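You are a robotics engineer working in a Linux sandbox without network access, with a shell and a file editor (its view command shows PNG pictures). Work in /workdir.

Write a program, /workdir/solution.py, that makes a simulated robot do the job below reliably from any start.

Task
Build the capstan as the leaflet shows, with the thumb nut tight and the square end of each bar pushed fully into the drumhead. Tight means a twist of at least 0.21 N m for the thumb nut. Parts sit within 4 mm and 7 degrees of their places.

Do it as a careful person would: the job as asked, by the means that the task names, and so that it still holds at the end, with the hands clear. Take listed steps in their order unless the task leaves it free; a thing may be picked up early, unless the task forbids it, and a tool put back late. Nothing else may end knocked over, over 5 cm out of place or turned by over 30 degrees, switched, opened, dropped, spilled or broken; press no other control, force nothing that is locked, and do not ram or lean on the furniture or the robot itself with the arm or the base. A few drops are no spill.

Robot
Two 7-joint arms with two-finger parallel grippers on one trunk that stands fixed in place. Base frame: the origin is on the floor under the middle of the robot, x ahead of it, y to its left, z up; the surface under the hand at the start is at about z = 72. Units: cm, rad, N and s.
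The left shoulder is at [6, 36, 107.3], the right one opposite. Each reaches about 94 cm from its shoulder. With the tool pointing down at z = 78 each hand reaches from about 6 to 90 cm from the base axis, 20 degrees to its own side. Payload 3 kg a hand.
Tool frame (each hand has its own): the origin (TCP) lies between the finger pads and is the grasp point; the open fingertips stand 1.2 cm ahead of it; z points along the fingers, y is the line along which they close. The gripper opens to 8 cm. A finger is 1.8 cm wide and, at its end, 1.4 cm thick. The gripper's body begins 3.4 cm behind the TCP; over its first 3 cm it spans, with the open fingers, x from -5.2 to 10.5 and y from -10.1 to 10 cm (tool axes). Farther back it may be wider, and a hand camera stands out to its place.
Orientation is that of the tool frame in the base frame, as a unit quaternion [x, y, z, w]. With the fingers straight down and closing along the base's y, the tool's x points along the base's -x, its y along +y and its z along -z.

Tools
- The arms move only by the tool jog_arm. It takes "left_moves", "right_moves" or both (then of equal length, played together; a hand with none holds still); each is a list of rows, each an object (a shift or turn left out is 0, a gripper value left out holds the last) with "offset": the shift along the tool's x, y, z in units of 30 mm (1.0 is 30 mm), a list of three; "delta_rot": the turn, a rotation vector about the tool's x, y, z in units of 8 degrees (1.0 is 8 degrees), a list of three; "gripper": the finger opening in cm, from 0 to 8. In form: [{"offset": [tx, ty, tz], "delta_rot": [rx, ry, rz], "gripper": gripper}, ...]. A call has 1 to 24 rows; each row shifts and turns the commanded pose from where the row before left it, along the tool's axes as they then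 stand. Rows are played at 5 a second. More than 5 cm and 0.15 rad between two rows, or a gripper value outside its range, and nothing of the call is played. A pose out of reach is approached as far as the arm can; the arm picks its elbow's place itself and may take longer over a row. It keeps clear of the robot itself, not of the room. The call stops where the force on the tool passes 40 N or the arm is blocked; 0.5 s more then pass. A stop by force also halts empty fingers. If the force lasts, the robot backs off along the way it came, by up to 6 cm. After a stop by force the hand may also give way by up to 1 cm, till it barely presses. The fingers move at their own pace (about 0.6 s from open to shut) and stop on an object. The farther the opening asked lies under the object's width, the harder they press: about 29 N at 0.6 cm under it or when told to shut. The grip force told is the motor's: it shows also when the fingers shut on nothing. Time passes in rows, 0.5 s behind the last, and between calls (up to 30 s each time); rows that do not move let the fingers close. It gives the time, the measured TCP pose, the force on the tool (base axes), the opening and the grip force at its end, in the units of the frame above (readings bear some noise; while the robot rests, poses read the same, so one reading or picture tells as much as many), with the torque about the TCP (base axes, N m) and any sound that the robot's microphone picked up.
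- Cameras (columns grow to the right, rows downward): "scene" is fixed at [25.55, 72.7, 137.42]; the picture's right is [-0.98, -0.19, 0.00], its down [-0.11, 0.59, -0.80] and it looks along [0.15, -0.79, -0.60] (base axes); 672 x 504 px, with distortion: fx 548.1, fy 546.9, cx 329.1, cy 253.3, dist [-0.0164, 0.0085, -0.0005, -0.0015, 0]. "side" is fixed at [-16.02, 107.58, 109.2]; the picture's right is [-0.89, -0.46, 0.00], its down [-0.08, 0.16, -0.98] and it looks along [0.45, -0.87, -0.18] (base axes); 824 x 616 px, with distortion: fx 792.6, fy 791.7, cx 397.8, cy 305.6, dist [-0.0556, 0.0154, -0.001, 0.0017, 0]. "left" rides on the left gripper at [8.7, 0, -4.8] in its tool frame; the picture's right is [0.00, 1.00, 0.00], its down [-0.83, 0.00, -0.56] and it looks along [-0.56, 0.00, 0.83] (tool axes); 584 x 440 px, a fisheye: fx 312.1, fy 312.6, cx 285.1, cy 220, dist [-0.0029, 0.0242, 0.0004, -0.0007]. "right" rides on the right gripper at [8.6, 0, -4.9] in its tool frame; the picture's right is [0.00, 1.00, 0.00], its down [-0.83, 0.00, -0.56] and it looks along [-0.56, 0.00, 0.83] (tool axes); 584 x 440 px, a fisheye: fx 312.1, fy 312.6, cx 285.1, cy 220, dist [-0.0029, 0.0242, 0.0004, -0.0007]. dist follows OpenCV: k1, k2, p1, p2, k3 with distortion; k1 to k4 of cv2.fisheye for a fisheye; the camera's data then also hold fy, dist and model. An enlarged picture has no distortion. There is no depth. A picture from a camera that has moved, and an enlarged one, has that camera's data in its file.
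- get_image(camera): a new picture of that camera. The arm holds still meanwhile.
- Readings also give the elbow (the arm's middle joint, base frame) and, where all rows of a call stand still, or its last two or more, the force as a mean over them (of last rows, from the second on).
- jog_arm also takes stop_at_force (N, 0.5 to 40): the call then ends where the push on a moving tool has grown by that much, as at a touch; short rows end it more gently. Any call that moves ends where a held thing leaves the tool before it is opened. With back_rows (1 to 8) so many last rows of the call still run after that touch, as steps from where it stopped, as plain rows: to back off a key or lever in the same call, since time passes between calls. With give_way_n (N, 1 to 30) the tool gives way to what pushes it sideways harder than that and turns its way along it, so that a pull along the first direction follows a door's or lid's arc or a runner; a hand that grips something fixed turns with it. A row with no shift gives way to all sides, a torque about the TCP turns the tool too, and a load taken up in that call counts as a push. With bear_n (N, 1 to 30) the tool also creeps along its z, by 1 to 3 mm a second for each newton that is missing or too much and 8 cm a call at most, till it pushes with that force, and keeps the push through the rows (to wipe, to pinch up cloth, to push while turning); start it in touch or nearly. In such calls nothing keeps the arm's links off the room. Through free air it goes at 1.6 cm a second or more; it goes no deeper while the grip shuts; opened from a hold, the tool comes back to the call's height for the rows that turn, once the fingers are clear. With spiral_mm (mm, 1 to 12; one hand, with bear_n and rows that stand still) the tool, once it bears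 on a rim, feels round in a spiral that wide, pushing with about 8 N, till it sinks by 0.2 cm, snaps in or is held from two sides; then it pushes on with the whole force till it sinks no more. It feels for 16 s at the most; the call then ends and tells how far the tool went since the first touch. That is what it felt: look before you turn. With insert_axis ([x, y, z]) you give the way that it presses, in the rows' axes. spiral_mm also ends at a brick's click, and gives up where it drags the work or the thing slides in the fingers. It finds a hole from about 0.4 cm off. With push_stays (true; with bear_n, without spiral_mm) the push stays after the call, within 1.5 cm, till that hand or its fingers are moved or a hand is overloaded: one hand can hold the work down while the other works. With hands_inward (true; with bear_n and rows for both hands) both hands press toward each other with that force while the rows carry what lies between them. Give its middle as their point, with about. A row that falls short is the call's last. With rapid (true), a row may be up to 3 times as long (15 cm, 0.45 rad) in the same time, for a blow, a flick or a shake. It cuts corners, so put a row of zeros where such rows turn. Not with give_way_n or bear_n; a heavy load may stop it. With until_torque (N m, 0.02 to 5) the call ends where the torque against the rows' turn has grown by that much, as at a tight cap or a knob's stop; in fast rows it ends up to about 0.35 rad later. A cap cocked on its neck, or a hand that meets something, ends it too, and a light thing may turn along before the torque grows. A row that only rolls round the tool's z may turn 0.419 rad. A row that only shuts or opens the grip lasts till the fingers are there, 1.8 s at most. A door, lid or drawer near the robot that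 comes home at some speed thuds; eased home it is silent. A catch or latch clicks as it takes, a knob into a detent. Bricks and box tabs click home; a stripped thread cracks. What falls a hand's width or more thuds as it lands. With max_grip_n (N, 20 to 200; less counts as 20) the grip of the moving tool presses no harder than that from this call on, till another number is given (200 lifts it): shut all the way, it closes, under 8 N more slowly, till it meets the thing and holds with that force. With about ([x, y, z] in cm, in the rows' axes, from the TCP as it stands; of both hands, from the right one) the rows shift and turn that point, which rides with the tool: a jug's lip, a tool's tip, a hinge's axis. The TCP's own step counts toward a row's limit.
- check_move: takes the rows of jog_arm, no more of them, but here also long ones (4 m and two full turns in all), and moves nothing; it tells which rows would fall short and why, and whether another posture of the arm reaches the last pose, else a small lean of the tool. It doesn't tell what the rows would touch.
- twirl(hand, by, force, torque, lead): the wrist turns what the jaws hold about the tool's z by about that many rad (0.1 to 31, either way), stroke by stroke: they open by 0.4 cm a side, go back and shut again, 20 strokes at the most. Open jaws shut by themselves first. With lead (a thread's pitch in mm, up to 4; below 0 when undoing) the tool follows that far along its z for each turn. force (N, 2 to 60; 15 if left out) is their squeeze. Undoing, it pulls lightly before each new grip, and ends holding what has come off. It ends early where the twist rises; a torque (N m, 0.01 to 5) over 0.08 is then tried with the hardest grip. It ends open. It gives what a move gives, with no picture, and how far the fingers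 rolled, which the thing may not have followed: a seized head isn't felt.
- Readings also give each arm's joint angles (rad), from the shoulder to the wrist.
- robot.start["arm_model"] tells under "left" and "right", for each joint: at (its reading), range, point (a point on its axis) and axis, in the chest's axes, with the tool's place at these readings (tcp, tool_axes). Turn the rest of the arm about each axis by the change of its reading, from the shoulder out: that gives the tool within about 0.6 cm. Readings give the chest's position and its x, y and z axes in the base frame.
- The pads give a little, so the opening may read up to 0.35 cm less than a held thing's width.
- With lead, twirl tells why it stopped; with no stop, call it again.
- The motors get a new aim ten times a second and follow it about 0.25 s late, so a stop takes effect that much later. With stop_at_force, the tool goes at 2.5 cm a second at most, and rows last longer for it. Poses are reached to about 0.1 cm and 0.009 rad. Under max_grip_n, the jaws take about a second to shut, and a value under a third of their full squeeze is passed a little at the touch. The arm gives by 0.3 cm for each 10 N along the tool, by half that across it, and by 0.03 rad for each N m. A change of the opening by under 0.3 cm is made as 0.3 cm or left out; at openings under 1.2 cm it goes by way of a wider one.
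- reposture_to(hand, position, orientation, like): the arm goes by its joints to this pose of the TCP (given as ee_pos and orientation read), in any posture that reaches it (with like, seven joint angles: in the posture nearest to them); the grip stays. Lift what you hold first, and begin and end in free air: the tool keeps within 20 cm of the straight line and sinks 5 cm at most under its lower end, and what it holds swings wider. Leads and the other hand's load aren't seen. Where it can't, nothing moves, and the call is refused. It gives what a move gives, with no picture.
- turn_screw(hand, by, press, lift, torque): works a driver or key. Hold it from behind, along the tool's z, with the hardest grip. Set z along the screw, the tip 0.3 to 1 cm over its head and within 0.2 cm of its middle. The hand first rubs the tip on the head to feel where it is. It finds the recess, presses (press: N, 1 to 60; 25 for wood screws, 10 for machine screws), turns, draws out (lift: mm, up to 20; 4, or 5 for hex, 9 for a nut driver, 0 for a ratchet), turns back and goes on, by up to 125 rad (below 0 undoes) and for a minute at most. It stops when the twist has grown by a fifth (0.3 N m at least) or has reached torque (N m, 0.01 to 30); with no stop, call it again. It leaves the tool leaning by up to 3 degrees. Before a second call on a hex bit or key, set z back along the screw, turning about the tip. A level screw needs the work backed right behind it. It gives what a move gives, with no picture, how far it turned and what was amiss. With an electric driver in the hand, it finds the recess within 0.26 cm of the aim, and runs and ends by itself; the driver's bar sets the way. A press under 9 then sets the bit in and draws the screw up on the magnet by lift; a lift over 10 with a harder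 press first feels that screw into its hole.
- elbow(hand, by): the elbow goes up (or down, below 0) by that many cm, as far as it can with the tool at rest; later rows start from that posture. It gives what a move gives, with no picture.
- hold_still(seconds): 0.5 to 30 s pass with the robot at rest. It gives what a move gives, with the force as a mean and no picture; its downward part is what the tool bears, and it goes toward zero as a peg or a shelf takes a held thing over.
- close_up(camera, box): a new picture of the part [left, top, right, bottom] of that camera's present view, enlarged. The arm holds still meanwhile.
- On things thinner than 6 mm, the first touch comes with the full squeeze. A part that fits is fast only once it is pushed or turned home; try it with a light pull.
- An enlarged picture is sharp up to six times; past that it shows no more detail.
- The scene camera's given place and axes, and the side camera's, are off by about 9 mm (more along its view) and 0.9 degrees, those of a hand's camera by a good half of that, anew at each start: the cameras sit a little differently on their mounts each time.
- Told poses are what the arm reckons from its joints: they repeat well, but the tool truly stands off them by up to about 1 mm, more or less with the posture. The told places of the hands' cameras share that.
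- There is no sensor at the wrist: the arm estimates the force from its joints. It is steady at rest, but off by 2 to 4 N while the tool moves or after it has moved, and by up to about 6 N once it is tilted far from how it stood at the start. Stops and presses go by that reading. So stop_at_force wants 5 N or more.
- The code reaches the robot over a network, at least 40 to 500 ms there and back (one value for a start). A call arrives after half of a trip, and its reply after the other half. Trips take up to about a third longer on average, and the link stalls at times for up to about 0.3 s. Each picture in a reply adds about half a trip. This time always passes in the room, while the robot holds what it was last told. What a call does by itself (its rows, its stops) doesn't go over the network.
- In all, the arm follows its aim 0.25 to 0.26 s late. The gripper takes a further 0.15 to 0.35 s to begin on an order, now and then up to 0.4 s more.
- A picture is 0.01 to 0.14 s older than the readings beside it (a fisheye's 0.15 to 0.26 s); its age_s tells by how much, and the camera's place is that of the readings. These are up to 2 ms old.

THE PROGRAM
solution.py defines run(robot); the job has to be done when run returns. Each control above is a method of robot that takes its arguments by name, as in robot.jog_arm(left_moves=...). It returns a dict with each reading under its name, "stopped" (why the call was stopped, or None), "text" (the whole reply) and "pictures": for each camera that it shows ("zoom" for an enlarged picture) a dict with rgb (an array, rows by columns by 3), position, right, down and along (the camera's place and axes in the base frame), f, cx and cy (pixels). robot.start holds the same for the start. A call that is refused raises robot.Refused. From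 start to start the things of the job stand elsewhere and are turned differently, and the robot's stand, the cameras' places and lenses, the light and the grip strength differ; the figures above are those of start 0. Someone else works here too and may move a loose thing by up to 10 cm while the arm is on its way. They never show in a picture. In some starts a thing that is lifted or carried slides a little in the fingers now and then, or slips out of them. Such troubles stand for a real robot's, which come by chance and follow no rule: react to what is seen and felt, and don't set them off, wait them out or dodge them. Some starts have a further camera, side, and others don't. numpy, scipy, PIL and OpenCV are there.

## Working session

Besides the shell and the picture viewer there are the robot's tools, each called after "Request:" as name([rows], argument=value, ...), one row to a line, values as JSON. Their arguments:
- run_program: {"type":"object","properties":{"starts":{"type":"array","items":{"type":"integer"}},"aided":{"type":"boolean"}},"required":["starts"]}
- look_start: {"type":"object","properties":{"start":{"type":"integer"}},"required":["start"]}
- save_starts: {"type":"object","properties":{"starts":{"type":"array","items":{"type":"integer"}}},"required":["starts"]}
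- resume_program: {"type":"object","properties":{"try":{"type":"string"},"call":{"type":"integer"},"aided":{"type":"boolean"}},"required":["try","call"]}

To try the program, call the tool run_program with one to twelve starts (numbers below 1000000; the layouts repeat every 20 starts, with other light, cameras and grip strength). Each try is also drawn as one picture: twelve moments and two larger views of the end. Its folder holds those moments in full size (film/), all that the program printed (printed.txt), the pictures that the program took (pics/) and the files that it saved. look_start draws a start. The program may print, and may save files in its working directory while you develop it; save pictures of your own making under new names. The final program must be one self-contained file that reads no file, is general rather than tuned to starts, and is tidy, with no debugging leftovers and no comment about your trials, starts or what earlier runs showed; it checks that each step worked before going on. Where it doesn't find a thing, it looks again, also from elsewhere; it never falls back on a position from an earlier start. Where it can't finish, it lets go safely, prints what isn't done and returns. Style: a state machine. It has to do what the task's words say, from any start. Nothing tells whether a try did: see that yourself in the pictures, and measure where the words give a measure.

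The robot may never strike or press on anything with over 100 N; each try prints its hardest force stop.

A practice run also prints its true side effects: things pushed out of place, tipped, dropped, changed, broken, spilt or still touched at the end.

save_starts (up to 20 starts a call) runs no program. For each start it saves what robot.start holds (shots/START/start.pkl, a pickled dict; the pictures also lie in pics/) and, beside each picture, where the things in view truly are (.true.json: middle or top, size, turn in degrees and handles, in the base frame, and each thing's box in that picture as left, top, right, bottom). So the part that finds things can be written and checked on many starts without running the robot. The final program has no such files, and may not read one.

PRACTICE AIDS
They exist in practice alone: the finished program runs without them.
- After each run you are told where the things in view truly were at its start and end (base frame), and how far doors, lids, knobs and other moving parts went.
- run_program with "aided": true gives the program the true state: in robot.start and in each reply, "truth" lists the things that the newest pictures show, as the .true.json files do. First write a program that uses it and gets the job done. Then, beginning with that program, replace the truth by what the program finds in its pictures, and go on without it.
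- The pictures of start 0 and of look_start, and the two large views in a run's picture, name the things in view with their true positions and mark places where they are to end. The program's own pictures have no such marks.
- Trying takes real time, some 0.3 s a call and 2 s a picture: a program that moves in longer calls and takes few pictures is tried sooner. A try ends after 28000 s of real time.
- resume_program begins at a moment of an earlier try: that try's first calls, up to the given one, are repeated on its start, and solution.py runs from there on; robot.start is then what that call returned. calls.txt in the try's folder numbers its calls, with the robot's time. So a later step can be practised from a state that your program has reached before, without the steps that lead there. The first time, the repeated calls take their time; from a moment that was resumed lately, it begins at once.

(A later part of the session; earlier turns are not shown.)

Request:
resume_program(try="032_start44", call=308)

```text
start 44: the program ran to its end; ended at 833 s after 89 calls; force stops 0; side effects: none; picture: runs/035_start44/film.png
truly, at the start (base frame, cm): capstan whelp middle [55.5, 18.5, 75.8], turned -90.0 degrees; capstan whelp middle [55.5, 24.0, 75.8], turned -90.0 degrees; capstan whelp middle [49.5, 18.5, 75.8], turned -90.0 degrees; capstan whelp middle [49.5, 24.0, 75.8], turned -90.0 degrees; capstan whelp middle [43.5, 18.5, 75.8], turned -90.0 degrees; capstan whelp middle [43.5, 24.0, 75.8], turned -90.0 degrees; drumhead middle [28.9, 3.1, 74.5], turned -72.0 degrees; capstan bar middle [56.5, -24.0, 74.1], turned -90.0 degrees; capstan bar middle [52.3, -24.0, 74.1], turned -90.0 degrees; capstan bar middle [48.1, -24.0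, 74.1], turned -90.0 degrees; capstan bar middle [43.9, -24.0, 74.1], turned -90.0 degrees; capstan bar middle [39.7, -24.0, 74.1], turned -90.0 degrees; capstan bar middle [35.5, -24.0, 74.1], turned -90.0 degrees; thumb nut middle [42.4, 10.5, 73.8], turned 167.0 degrees; capstan barrel middle [49.0, 0.0, 78.7], turned -90.0 degrees; capstan board middle [46.0, 0.0, 72.9], turned -90.0 degrees
truly, at the end (base frame, cm): capstan whelp middle [58.6, 7.3, 74.0], turned 0.0 degrees; capstan whelp middle [51.5, 1.4, 77.4], turned 30.0 degrees; capstan whelp middle [49.0, -2.9, 77.4], turned -90.0 degrees; capstan whelp middle [46.4, -1.5, 77.4], turned -151.0 degrees; capstan whelp middle [46.5, 1.4, 77.4], turned 150.0 degrees; capstan whelp middle [49.0, 2.9, 77.4], turned 90.0 degrees; drumhead middle [49.0, 0.0, 82.1], turned 90.0 degrees; capstan bar middle [56.5, -24.0, 74.1], turned -90.0 degrees; capstan bar middle [52.4, -24.4, 74.1], turned -93.0 degrees; capstan bar middle [47.8, -27.5, 74.1], turned -67.0 degrees; capstan bar middle [43.9, -24.0, 74.1], turned -90.0 degrees; capstan bar middle [39.7, -24.0, 74.1], turned -90.0 degrees; capstan bar middle [35.5, -24.0, 74.1], turned -90.0 degrees; thumb nut middle [42.4, 10.5, 73.8], turned 167.0 degrees
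```

```bash
cd /workdir && ls && ls dev src && cat dev/build.sh && wc -l src/*.py && cat dev/resume.txt
```

```text
dev
m1.png
m2.png
m3.png
m_scene.png
pics
runs
shots
solution.py
src
start0
dev:
D0left.pkl
D0right.pkl
base0.py
build.sh
case.py
drops.py
dv.py
e_hand_old.py
g_job_old.py
h_job_old2.py
holds.py
hooks.py
kin.py
mont.py
res.py
resume.txt
shapefit.py
skip.py
slips.py
src_031
src_032
sub.py
t1.py
t10.py
t11.py
t12.py
t13.py
t14.py
t15.py
t16.py
t17.py
t18.py
t19.py
t2.py
t20.py
t21.py
t22.py
t23.py
t24.py
t25.py
t26.py
t27.py
t28.py
t29.py
t3.py
t30.py
t31.py
t32.py
t33.py
t34.py
t35.py
t36.py
t37.py
t38.py
t39.py
t4.py
t40.py
t41.py
t42.py
t43.py
t44.py
t45.py
t46.py
t5.py
t6.py
t7.py
t8.py
t9.py
x1.py
x2.py
x3.py

src:
a_geometry.py
b_fit.py
c_parts.py
d_search.py
e_hand.py
f_bench.py
g_grips.py
h_job.py
#!/bin/sh
# usage: build.sh [extra files]
cd /workdir; cat src/[a-y]_*.py "$@" > solution.py; python3 -c "import ast;ast.parse(open('/workdir/solution.py').read())"; wc -l solution.py
   271 src/a_geometry.py
   160 src/b_fit.py
    66 src/c_parts.py
   215 src/d_search.py
   267 src/e_hand.py
   233 src/f_bench.py
   306 src/g_grips.py
   561 src/h_job.py
  2079 total
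032_start44 308 7
032_start43 487 7
032_start43 113 2
032_start46 193 6
032_start41 596 14
```

```bash
cd /workdir && cat src/h_job.py
```

```text
# ----------------------------------------------------------------------------
# The job
# ----------------------------------------------------------------------------

class State(Enum):
    FIND_BARREL = auto()
    CALIBRATE = auto()
    SURVEY = auto()
    SEARCH = auto()
    CHOOSE = auto()
    MEASURE = auto()
    PLAN = auto()
    NUDGE = auto()
    GRASP = auto()
    CARRY = auto()
    SET_DOWN = auto()
    SEAT_WHELP = auto()
    SEAT_DRUMHEAD = auto()
    START_NUT = auto()
    TIGHTEN_NUT = auto()
    PUSH_BAR = auto()
    CHECK = auto()
    INSPECT = auto()
    RECOVER = auto()
    GIVE_UP = auto()
    FINISH = auto()


FITTING_STATES = {WHELPS: State.SEAT_WHELP, DRUMHEADS: State.SEAT_DRUMHEAD, NUTS: State.START_NUT, BARS: State.PUSH_BAR}

# Where the wide pictures are taken from: ahead of and beside the mat's middle, and the tilt.
LOOKOUTS = ((0, 0, 25), (-8, -6, 25), (6, 6, 10), (-8, 6, 10), (6, -6, 25))

# How a part may have slid between the fingers, in the tool frame.
SLIDES = [shift(x, 0, z) @ turn(Y, pitch) for x, z, pitch in (
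    (0.5, 0, 0), (-0.5, 0, 0), (0, 0.4, 0), (0, 0.8, 0), (0, 0, 8), (0, 0, -8), (0, 0.3, 16), (0, 0.3, -16))]

# Where a bar is offered to its hole, beside and above the hole's measured middle.
HOLE_TRIES = ((0, 0.06), (0, -0.1), (0, 0.24), (0, 0.42), (0, -0.27), (0.2, 0.06), (-0.2, 0.06), (0.2, 0.24), (-0.2, -0.1))

NUT_TORQUE, NUT_LEAD = 0.3, 1.25
WORTH_A_MOVE = 3.0
MOST_TROUBLES, MOST_SEARCHES, MOST_MOVES = 12, 8, 16


class Job:
    """The state machine; each state is the method of its name and returns the next state."""

    def __init__(self, robot):
        readings = dict(robot.start)
        self.hands = [Hand(robot, readings, side) for side in ("left", "right")]
        self.hand = self.hands[0]
        self.bench = self.place = self.part = self.take = self.rest = None
        self.views, self.letdowns, self.retreat = [], [], []
        self.troubles = self.overviews = self.searches = self.moves = 0

    def run(self, state=State.FIND_BARREL):
        while state is not None:
            try:
                state = getattr(self, state.name.lower())()
            except Trouble as trouble:
                print(f"{state.name}: {trouble}")
                self.troubles += 1
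                state = State.RECOVER if self.troubles < MOST_TROUBLES else State.GIVE_UP

    # ---- moving and looking ----

    def use(self, hand):
        """Make a hand the working one, and park the other."""
        if hand is not self.hand:
            self.hand.park()
            self.hand = hand
        next(other for other in self.hands if other is not hand).park()
        return hand

    def overview(self, x, y):
        """A wide picture from each hand; each new call takes them from somewhere else."""
        ahead, aside, tilt = LOOKOUTS[self.overviews % len(LOOKOUTS)]
        self.overviews += 1
        for hand in sorted(self.hands, key=lambda hand: hand.arm.sign * hand.pose[1, 3]):
            where = (x + ahead, y + aside + 19 * hand.arm.sign)
            lookout = stance((*where, MAT_LEVEL), 0) if hand.load else stance((*where, 106), 0, tilt)
            hand.travel(hand.over(lookout, FREE_LEVEL), opening=None if hand.load else 8)
        return [hand.look() for hand in self.hands]

    def look_at(self, point, swerve, radius):
        """An enlarged picture of a point, if may be from swerve degrees beside the arm's own direction."""
        hand = self.hand
        yaw = hand.arm.bearing(point) + swerve * hand.arm.sign
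        around = point + np.r_[1.5 * np.eye(3)[:2], -1.5 * np.eye(3)[:2], [0 * Z]]

        def drawback(more, tilt):
            tool = hand.camera_stance(point, yaw + more, tilt, 24)
            eye = carry(tool @ hand.mount, 0 * Z)
            hidden = self.bench.hidden(around, eye)
            repeated = sum(angle_between(eye - point, view.eye - point) < 25 for view in self.views)
            strain = hand.arm.strain(tool) if hand.room(tool, 8, [self.bench.easel]) > 0.9 else OUT_OF_REACH
            return abs(more) / 30 + abs(tilt + 8) / 30 + 4 * strain + hand.reluctance(tool) + 8 * hidden + 3 * repeated, tool

        _, tool = min((drawback(more, tilt) for tilt in (-8, 8, 25) for more in (0, 20, -20, 40, -40, 80, -80, 130, -130)),
                      key=lambda item: item[0])
        hand.travel(tool, opening=8)
        self.views.append(hand.look(point + radius * np.r_[np.eye(3), -np.eye(3)]))

    def sight_load(self):
        """Measure how the part sits in the fingers."""
        hand = self.hand
        part = hand.held
        view = hand.look(np.r_[part.points + 0.8, part.points - 0.8])
        around = [view.fingers, *self.bench.things(), *self.bench.surround]
        as_taken = [inverse(hand.load.pose @ hand.grip.tool)] if len(self.place.turns) == 1 else []
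        if refit([view], part, around, (0.15, 0.12, 0.15, 0.5, 2, 0.7), as_taken + SLIDES, view.tool) < 0.25:
            raise Trouble("the part is not seen in the fingers")
        hand.load.pose = inverse(view.tool) @ part.pose
        return view

    def sight_barrel(self):
        """Measure where the barrel stands, as the working hand sees it."""
        hand, bench = self.hand, self.bench
        view = hand.look(bench.barrel.points)
        if not bench.track_barrel([view], [view.fingers, *([hand.held] if hand.load else [])], 0.5):
            raise Trouble("the barrel is no longer where it was")
        return view

    # ---- getting to know the bench ----

    def find_barrel(self):
        views = self.overview(54, 0)
        mat = find_mat(views)
        barrel = search_barrel(views, mat, [])
        self.bench = Bench(barrel, mat)
        self.overviews = 0
        return State.CALIBRATE

    def calibrate(self):
        """Find how each camera truly sits on its hand, from pictures all round the barrel."""
        barrel = self.bench.barrel
        for hand in self.hands[::-1]:
            self.use(hand)
            point = barrel.position + 3 * Z
            views = []
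            for yaw, tilt in ((80, -8), (80, 25), (0, 25), (0, -8), (-80, -8), (-80, 25), (-160, 20), (-160, 0)):
                tool = hand.camera_stance(point, hand.arm.bearing(point) + yaw * hand.arm.sign, tilt, 25)
                if hand.arm.strain(tool) < 1.5 and len(views) < 6:
                    hand.travel(tool)
                    views.append(hand.look(barrel.points))
            if calibrate_camera(hand, views, barrel) < 0.6:
                self.bench = None
                raise Trouble(f"the pictures from the {hand.side} hand do not agree")
        return State.SURVEY

    def survey(self):
        """Look over the bench for the barrel and the loose parts."""
        bench = self.bench
        views = self.overview(*bench.mat.middle[:2])
        if self.place is None:
            bench.mat = find_mat(views)
        bench.follow_barrel(views)
        bench.take_stock(views)
        return State.CHOOSE

    def search(self):
        """Look round the capstan for a part that is missing."""
        bench = self.bench
        kind, places = bench.next_step()
        point = bench.barrel.position + 3 * Z
        self.use(sorted(self.hands, key=lambda hand: hand.arm.stretch(stance(point, 0)))[self.searches // 4 % 2])
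        self.views = []
        for swerve in (75, 0, -80, -160):
            if len(bench.loose[kind]) < len(places):
                self.look_at(point, swerve, 16)
                bench.note_parts(kind, self.views[-1:])
        return State.CHOOSE

    # ---- taking a part ----

    def choose(self):
        """Pick the next place of the leaflet, a part for it and the hand that looks at that part."""
        bench = self.bench
        kind, places = bench.next_step()
        if not places:
            return State.FINISH
        parts = bench.loose[kind]
        if len(parts) < len(places) and self.searches < (2 if parts else MOST_SEARCHES):
            self.searches += 1
            return State.SURVEY if self.searches % 2 else State.SEARCH
        if not parts:
            return State.GIVE_UP
        grip = FITTING_GRIPS[kind][0]
        puts = np.array([[fitting_strain(hand, bench, place, grip) for place in places] for hand in self.hands])
        takes = np.array([[np.exp(hand.arm.stretch(stance(part.middle, 0)) / 8 - 8) + hand.reluctance(stance(part.middle, 0))
                           for part in parts] for hand in self.hands])
        costs = np.minimum(puts[:, :, None], 2 * WORTH_A_MOVE) + takes[:, None, :]
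        doubts = [sum(np.linalg.norm(part.middle - point) < 2.5 for point in self.letdowns) for part in parts]
        pairs = zip(*linear_sum_assignment(costs.min(0) + 10 * np.array(doubts)))
        row, column = min(pairs, key=lambda pair: 100 * doubts[pair[1]] + np.linalg.norm(
            parts[pair[1]].middle - bench.barrel.position))
        self.place, self.part = places[row], parts[column]
        self.use(self.hands[np.argmin(takes[:, column])])
        return State.MEASURE

    def measure(self):
        """Find the chosen part's pose from two sides."""
        bench, part, kind = self.bench, self.part, self.place.kind
        others, point = bench.things(but=part), part.middle
        first = -25 * (sum(np.linalg.norm(point - letdown) < 2.5 for letdown in self.letdowns) % 3)
        self.views = []
        self.look_at(point, first, kind.radius + 2.5)
        if not guess_poses(self.views, kind, kind.rests, part, bench.built()):
            return self.forget_part()
        self.look_at(point, first + 75, kind.radius + 2.5)
        share, found = locate(self.views, kind, part, bench.built(), others + bench.surround)
        if share < kind.enough:
            return self.forget_part()
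        part.pose, part.shape = found.pose, found.shape
        bench.loose[kind] = [body for body in bench.loose[kind]
                             if body is part or np.linalg.norm((body.middle - part.middle)[:2]) > 1.5]
        if kind is BARS:
            part.pose = max((part.pose @ turn(X, roll) for roll in range(0, 360, 90)), key=lambda place: place[2, 2])
        if kind is DRUMHEADS:
            part.pose = part.pose @ turn(Z, hole_yaw(self.views, part, others)[0])
        return State.PLAN

    def forget_part(self):
        """The part isn't where it was thought to be, so others may have moved too."""
        self.letdowns.append(self.part.middle)
        self.bench.loose[self.place.kind].remove(self.part)
        return State.CHOOSE

    def plan(self):
        """Take the part so that it can be fitted, or else so that it can be set down better, or else push it clear."""
        bench, part = self.bench, self.part
        others = bench.things(but=part)
        take, self.rest = best_fitting(self.hands, bench, self.place, part, others), None
        if take is None or take.cost > WORTH_A_MOVE + 2 * self.moves:
            take, self.rest = best_move(self.hands, bench, self.place, part, others) or (take, None)
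        self.take = take or best_nudge(self.hands, bench, part, others)
        if self.take is None or self.moves > MOST_MOVES:
            self.letdowns.append(part.middle)
            raise Trouble(f"the {self.place.kind.name} cannot be taken as it lies")
        self.use(self.take.hand)
        return State.GRASP if take else State.NUDGE

    def reach_in(self):
        """Come over the part, measure it once more from there and feel down to it.

        The tool's pose counts as a failure until the caller strikes it off.
        """
        hand, bench, part, kind = self.hand, self.bench, self.part, self.place.kind
        grip, way_out = self.take.grip, self.take.exit
        tool = part.pose @ grip.tool
        bench.failures.append(tool)
        lift = pose(HOVER * upward(tool))
        entry = pose(way_out if way_out.any() else 1.3 * Z) @ lift @ tool
        hand.travel(entry, opening=grip.opening + (0 if way_out.any() else 2.1))
        self.retreat = [entry]
        if way_out.any():
            hand.go(lift @ tool)
        view = hand.look(part.points)
        around = [view.fingers, *bench.things(but=part), *bench.surround]
        fit([view, *self.views], part, around, (0.2, 0.2, 0.2, 2, 2, 2), 0.4)
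        if fit([view], part, around, (0.08, 0.08, 0.03, 0.1, 0.1, 0.1), 0.2) < 0.7 * kind.enough and grip.width:
            raise Trouble(f"the {kind.name} is no longer where it was")
        tool = part.pose @ grip.tool
        self.retreat = [lift @ tool, entry]
        hand.go(lift @ tool, opening=grip.opening if grip.width else 0)
        if hand.feel(tool, 10):
            if np.linalg.norm((hand.pose - tool)[:3, 3]) > 0.35:
                raise Trouble("the fingers met something")
            hand.go(pose(0.08 * upward(tool)) @ hand.aim)

    def nudge(self):
        """Push the part along the mat with the shut fingers."""
        hand, stroke = self.hand, self.take.stroke
        self.moves += 1
        self.reach_in()
        start = hand.aim
        self.retreat.insert(0, start)
        hand.feel(pose(stroke) @ start, 9)
        pushed = (hand.pose - start)[:3, 3] * (1, 1, 0)
        if np.linalg.norm(pushed) > 1.5:
            self.bench.failures.pop()
        self.part.pose = pose(0.9 * pushed) @ self.part.pose
        self.back_off()
        return State.MEASURE

    def grasp(self):
        """Shut the fingers on the part and lift it out."""
        hand, bench, part, kind, grip = self.hand, self.bench, self.part, self.place.kind, self.take.grip
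        self.reach_in()
        load, lift = Body(kind.shape, inverse(hand.pose) @ part.pose), pose(HOVER * upward(hand.aim))
        hand.set_fingers(0)
        if abs(hand.opening - grip.width) > 0.3:
            raise Trouble(f"the fingers missed the {kind.name}")
        if kind is NUTS and clearance(part, [bench.barrel]) < 0 and part.position[2] > MAT_LEVEL + KEY_TOP:
            self.unscrew_nut()
        hand.load, hand.grip = load, grip
        del self.retreat[0]
        bench.failures.pop()
        bench.remove(kind, part)
        if kind is BARS and clearance(part, bench.built()) < -0.2:
            hand.go(part.pose @ shift(HOLE_DEPTH + 0.5) @ grip.tool, step=0.4)
        hand.go(lift @ hand.aim, pose(self.take.exit) @ lift @ hand.aim)
        self.retreat = []
        return State.CARRY if self.rest is None else State.SET_DOWN

    def unscrew_nut(self):
        """Take off a nut that sits on the stud without being tight."""
        hand = self.hand
        for _ in range(4):
            if "come off" in str(hand.call("twirl", hand=hand.side, by=-20, force=25, lead=-NUT_LEAD)):
                return
        raise Trouble("the thumb nut does not come off")

    # ---- putting it in its place ----

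    def tool_for(self, offset):
        """The tool pose that has the held part at an offset from its place."""
        hand, seat = self.hand, self.bench.seat(self.place)
        return seat @ offset @ turn(Z, easiest_turn(hand, seat, self.place, hand.load.pose)) @ inverse(hand.load.pose)

    def gap(self):
        """Where the held part is, in the frame of its place."""
        return carry(inverse(self.bench.seat(self.place)), self.hand.held.position)

    def approach(self, *offsets):
        """Bring the held part through the offsets from its place; the last is where to back out to."""
        tools = [self.tool_for(offset) for offset in offsets]
        self.hand.go(*tools)
        self.retreat = tools[-1:]

    def insert(self, goal):
        """Press the held part down to the goal; where it catches, feel round for the opening."""
        hand = self.hand
        hand.feel(self.tool_for(goal), 10, 0.2)
        if self.gap()[2] > 0.25:
            wiggle = [hand.held.pose @ turn(Z, yaw) @ inverse(hand.load.pose) for yaw in (0, 1.5, 3, 1.5, 0, -1.5, -3, -1.5, 0)]
            hand.play(wiggle, bear_n=12)
        if self.gap()[2] > 0.25:
            hand.feel(self.tool_for(goal), 14, 0.2)
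        if self.gap()[2] > 0.25:
            hand.play([hand.aim] * 3, bear_n=12, spiral_mm=3, insert_axis=(-hand.pose[2, :3]).tolist())
        if self.gap()[2] > 0.25:
            raise Trouble(f"the {self.place.kind.name} does not go in")

    def let_go(self, spare):
        hand = self.hand
        hand.load, self.retreat = None, []
        hand.set_fingers(hand.opening + spare)
        hand.go(hand.aim @ shift(z=-2.5))

    def carry(self):
        """Bring the part to where its place is in view, and see that it still sits well enough in the fingers."""
        hand, kind = self.hand, self.place.kind
        lookouts = {WHELPS: [shift(1.0)], DRUMHEADS: [shift()], NUTS: [shift()],
                    BARS: [shift(HOLE_DEPTH + 1.0, aside) for aside in (2.2, -2.2)]}[kind]
        lookout = min((self.tool_for(offset) for offset in lookouts), key=hand.arm.stretch)
        back = {DRUMHEADS: 7.0, NUTS: 3.0}.get(kind, 0.0)
        hand.travel(hand.over(pose(back * unit(lookout[:3, 0] * (-1, -1, 0))) @ lookout, FREE_LEVEL))
        self.views = [None if kind is BARS else self.sight_load(), self.sight_barrel()]
        self.rest = None
        return FITTING_STATES[kind] if self.sits_well() else State.SET_DOWN

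    def sits_well(self):
        return sits_well(self.hand, self.bench, self.place, self.tool_for(UPRIGHT))

    def set_down(self):
        """Stand the held part on a free spot of the mat, to take it anew."""
        hand, bench, kind = self.hand, self.bench, self.place.kind
        self.moves += 1
        if self.rest is None:
            self.rest = best_rest(self.hands, hand, bench, self.place)
        bench.failures.append(self.rest @ inverse(hand.load.pose))
        hand.travel(shift(z=2) @ bench.failures[-1])
        bench.failures.pop()
        self.sight_load()
        tool = self.rest @ inverse(hand.load.pose)
        hand.go(shift(z=0.6) @ tool)
        hand.feel(tool, 6, 0.15)
        self.part, self.rest = hand.held, None
        self.part.pose = shift(z=MAT_LEVEL - self.part.points[:, 2].min()) @ self.part.pose
        bench.loose[kind].append(self.part)
        self.let_go(1.4)
        return State.MEASURE

    def seat_whelp(self):
        self.hand.go(self.tool_for(shift(1.0, 0, 2.0)))
        self.sight_load()
        self.sight_barrel()
        self.approach(shift(0.3, 0, 1.8), shift(-0.02, 0, 1.6))
        self.insert(shift(-0.02))
        self.let_go(0.65)
        return State.CHECK

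    def seat_drumhead(self):
        """The bar holes show how the hexagon inside is turned."""
        hand = self.hand
        turned, strength = hole_yaw(self.views[:1], hand.held, [])
        if strength < 0.02:
            raise Trouble("the bar holes of the drumhead are not seen")
        hand.load.pose = hand.load.pose @ turn(Z, turned)
        hand.go(self.tool_for(shift(z=5.5)))
        self.sight_load()
        self.approach(shift(z=4.4))
        self.insert(UPRIGHT)
        self.let_go(1.8)
        return State.CHECK

    def start_nut(self):
        """Set the nut lightly on the end of the stud."""
        self.hand.go(self.tool_for(shift(z=2.0)))
        self.sight_load()
        self.approach(shift(z=1.3))
        for _ in range(2):
            self.hand.feel(self.tool_for(UPRIGHT), 6, 0.15)
            if self.gap()[2] < 0.9:
                return State.TIGHTEN_NUT
        raise Trouble("the thumb nut does not go onto the stud")

    def tighten_nut(self):
        """Run the nut down until the twist reaches the torque."""
        hand = self.hand
        hand.load, self.retreat = None, []
        for _ in range(4):
            stopped = hand.call("twirl", hand=hand.side, by=20, force=25, torque=NUT_TORQUE, lead=NUT_LEAD)
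            if stopped:
                break
        self.place.tight = "rose to the torque" in str(stopped)
        if not self.place.tight:
            raise Trouble("the thumb nut does not come tight")
        self.let_go(1.0)
        return State.CHECK

    def push_bar(self):
        """Push the square end into its hole; where it butts against the rim, try a little higher or lower."""
        hand = self.hand
        self.bench.find_holes(self.views[1], [hand.held])
        self.approach(shift(HOLE_DEPTH + 1.1, 0, 3.0), shift(HOLE_DEPTH + 1.1, 0, 0.1))
        self.sight_load()
        if not self.sits_well():
            return State.SET_DOWN
        for aside, up in HOLE_TRIES:
            hand.go(self.tool_for(shift(HOLE_DEPTH + 0.35, aside, up)), step=0.4)
            self.slide_in(6)
            for force in (9, 12):
                if 0.15 < self.gap()[0] < HOLE_DEPTH - 0.35:
                    self.slide_in(force)
            if self.gap()[0] < 0.45:
                self.let_go(1.0)
                return State.CHECK
        raise Trouble("the bar does not go in")

    def slide_in(self, force):
        """Push the bar toward the bottom of its hole for as long as that force gets it further."""
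        hand, before = self.hand, np.inf
        while 0.1 < self.gap()[0] < before - 0.1:
            before = self.gap()[0]
            hand.feel(pose(-(before + 0.4) * self.bench.seat(self.place)[:3, 0]) @ hand.aim, force, 0.14)

    # ---- checking, and getting out of trouble ----

    def check(self):
        """See that the part stays in its place once it has been let go."""
        hand, bench, place = self.hand, self.bench, self.place
        hand.go(hand.aim @ shift(z=-3.0), opening=hand.opening + 3)
        view = hand.look(np.r_[Body(place.kind.shape, bench.seat(place)).points, bench.barrel.points])
        place.filled = True
        if not bench.track_barrel([view], [view.fingers], 0.5) or not place.is_met_by(bench.occupant(place, [view]), bench):
            return State.INSPECT
        self.troubles = self.overviews = self.searches = self.moves = 0
        for each in self.hands:
            each.doubt = 0.0
        step_done = all(other.filled for other in bench.places if other.kind is place.kind)
        return State.INSPECT if step_done and place.kind in (WHELPS, BARS) else State.CHOOSE

    def inspect(self):
        """Look the capstan over from two sides; a part that isn't home is taken out and fitted again."""
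        bench, kind = self.bench, self.place.kind
        point = bench.barrel.position + (9 if kind in (BARS, NUTS) else 6) * Z
        self.use(min(self.hands, key=lambda hand: hand.arm.stretch(stance(point, 0))))
        self.views = []
        for swerve in (55, -45):
            self.look_at(point, swerve, 13 if kind is BARS else 9)
        if not bench.track_barrel(self.views, [], 0.5):
            raise Trouble("the barrel is no longer where it was")
        if kind is BARS:
            bench.find_holes(self.views[1], [])
        astray = []
        for place in bench.places:
            if place.kind is kind:
                part = bench.occupant(place, self.views)
                place.filled = place.is_met_by(part, bench)
                if part and not place.filled:
                    astray.append((place, part))
        found = [Body(kind.shape, bench.seat(place)) for place in bench.places if place.kind is kind and place.filled]
        bench.loose[kind] = [body for body in bench.loose[kind] if all(
            np.linalg.norm(body.middle - part.middle) > 2 for part in found + [part for _, part in astray])]
        for self.place, self.part in astray:
            bench.loose[kind].append(self.part)
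        if astray:
            self.troubles += 1
            return State.PLAN if self.troubles < MOST_TROUBLES else State.GIVE_UP
        return State.CHOOSE

    def back_off(self):
        """Open the fingers if they hold nothing, and leave by the way that the hand came."""
        hand = self.hand
        retreat, self.retreat = self.retreat, []
        if hand.load is None and hand.opening > 0.3:
            hand.set_fingers(hand.opening + 1)
        if retreat:
            hand.go(*retreat, step=CAREFUL / 2)
        elif hand.load is None and hand.lowest(hand.aim) < FREE_LEVEL - 2:
            hand.go(hand.aim @ shift(z=-2.0))

    def recover(self):
        """Back away and look where the barrel is; go on with the part if it is still held, or else take stock anew."""
        if self.bench is None:
            return State.FIND_BARREL
        if self.place is None:
            return State.SURVEY
        self.hand.doubt += 0.5
        self.back_off()
        if self.hand.load is None:
            self.survey()
            self.searches = 1
            return State.INSPECT
        if self.troubles > 1:
            self.bench.follow_barrel(self.overview(*self.bench.mat.middle[:2]))
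            self.use(self.hand)
        self.rest = None
        return State.CARRY if self.troubles % 3 else State.SET_DOWN

    def lower_load(self):
        """Let the held part down where it is."""
        self.hand.feel(shift(z=TABLE_LEVEL - self.hand.lowest(self.hand.aim)) @ self.hand.aim, 8)
        self.let_go(1.4)

    def give_up(self):
        """Put down what is held and say what is left to do."""
        self.rest = None
        for step in (self.back_off, self.set_down, self.lower_load, self.back_off, self.finish):
            try:
                if self.hand.load or step not in (self.set_down, self.lower_load):
                    step()
            except Trouble as trouble:
                print(f"GIVE_UP: {trouble}")
        places = self.bench.places if self.bench else leaflet_places()
        print("Not done:", ", ".join(place.name for place in places if not place.filled or place is self.place))
        return None

    def finish(self):
        self.hand.park()
        self.use(self.hand)
        return None


def run(robot):
    Job(robot).run()
```

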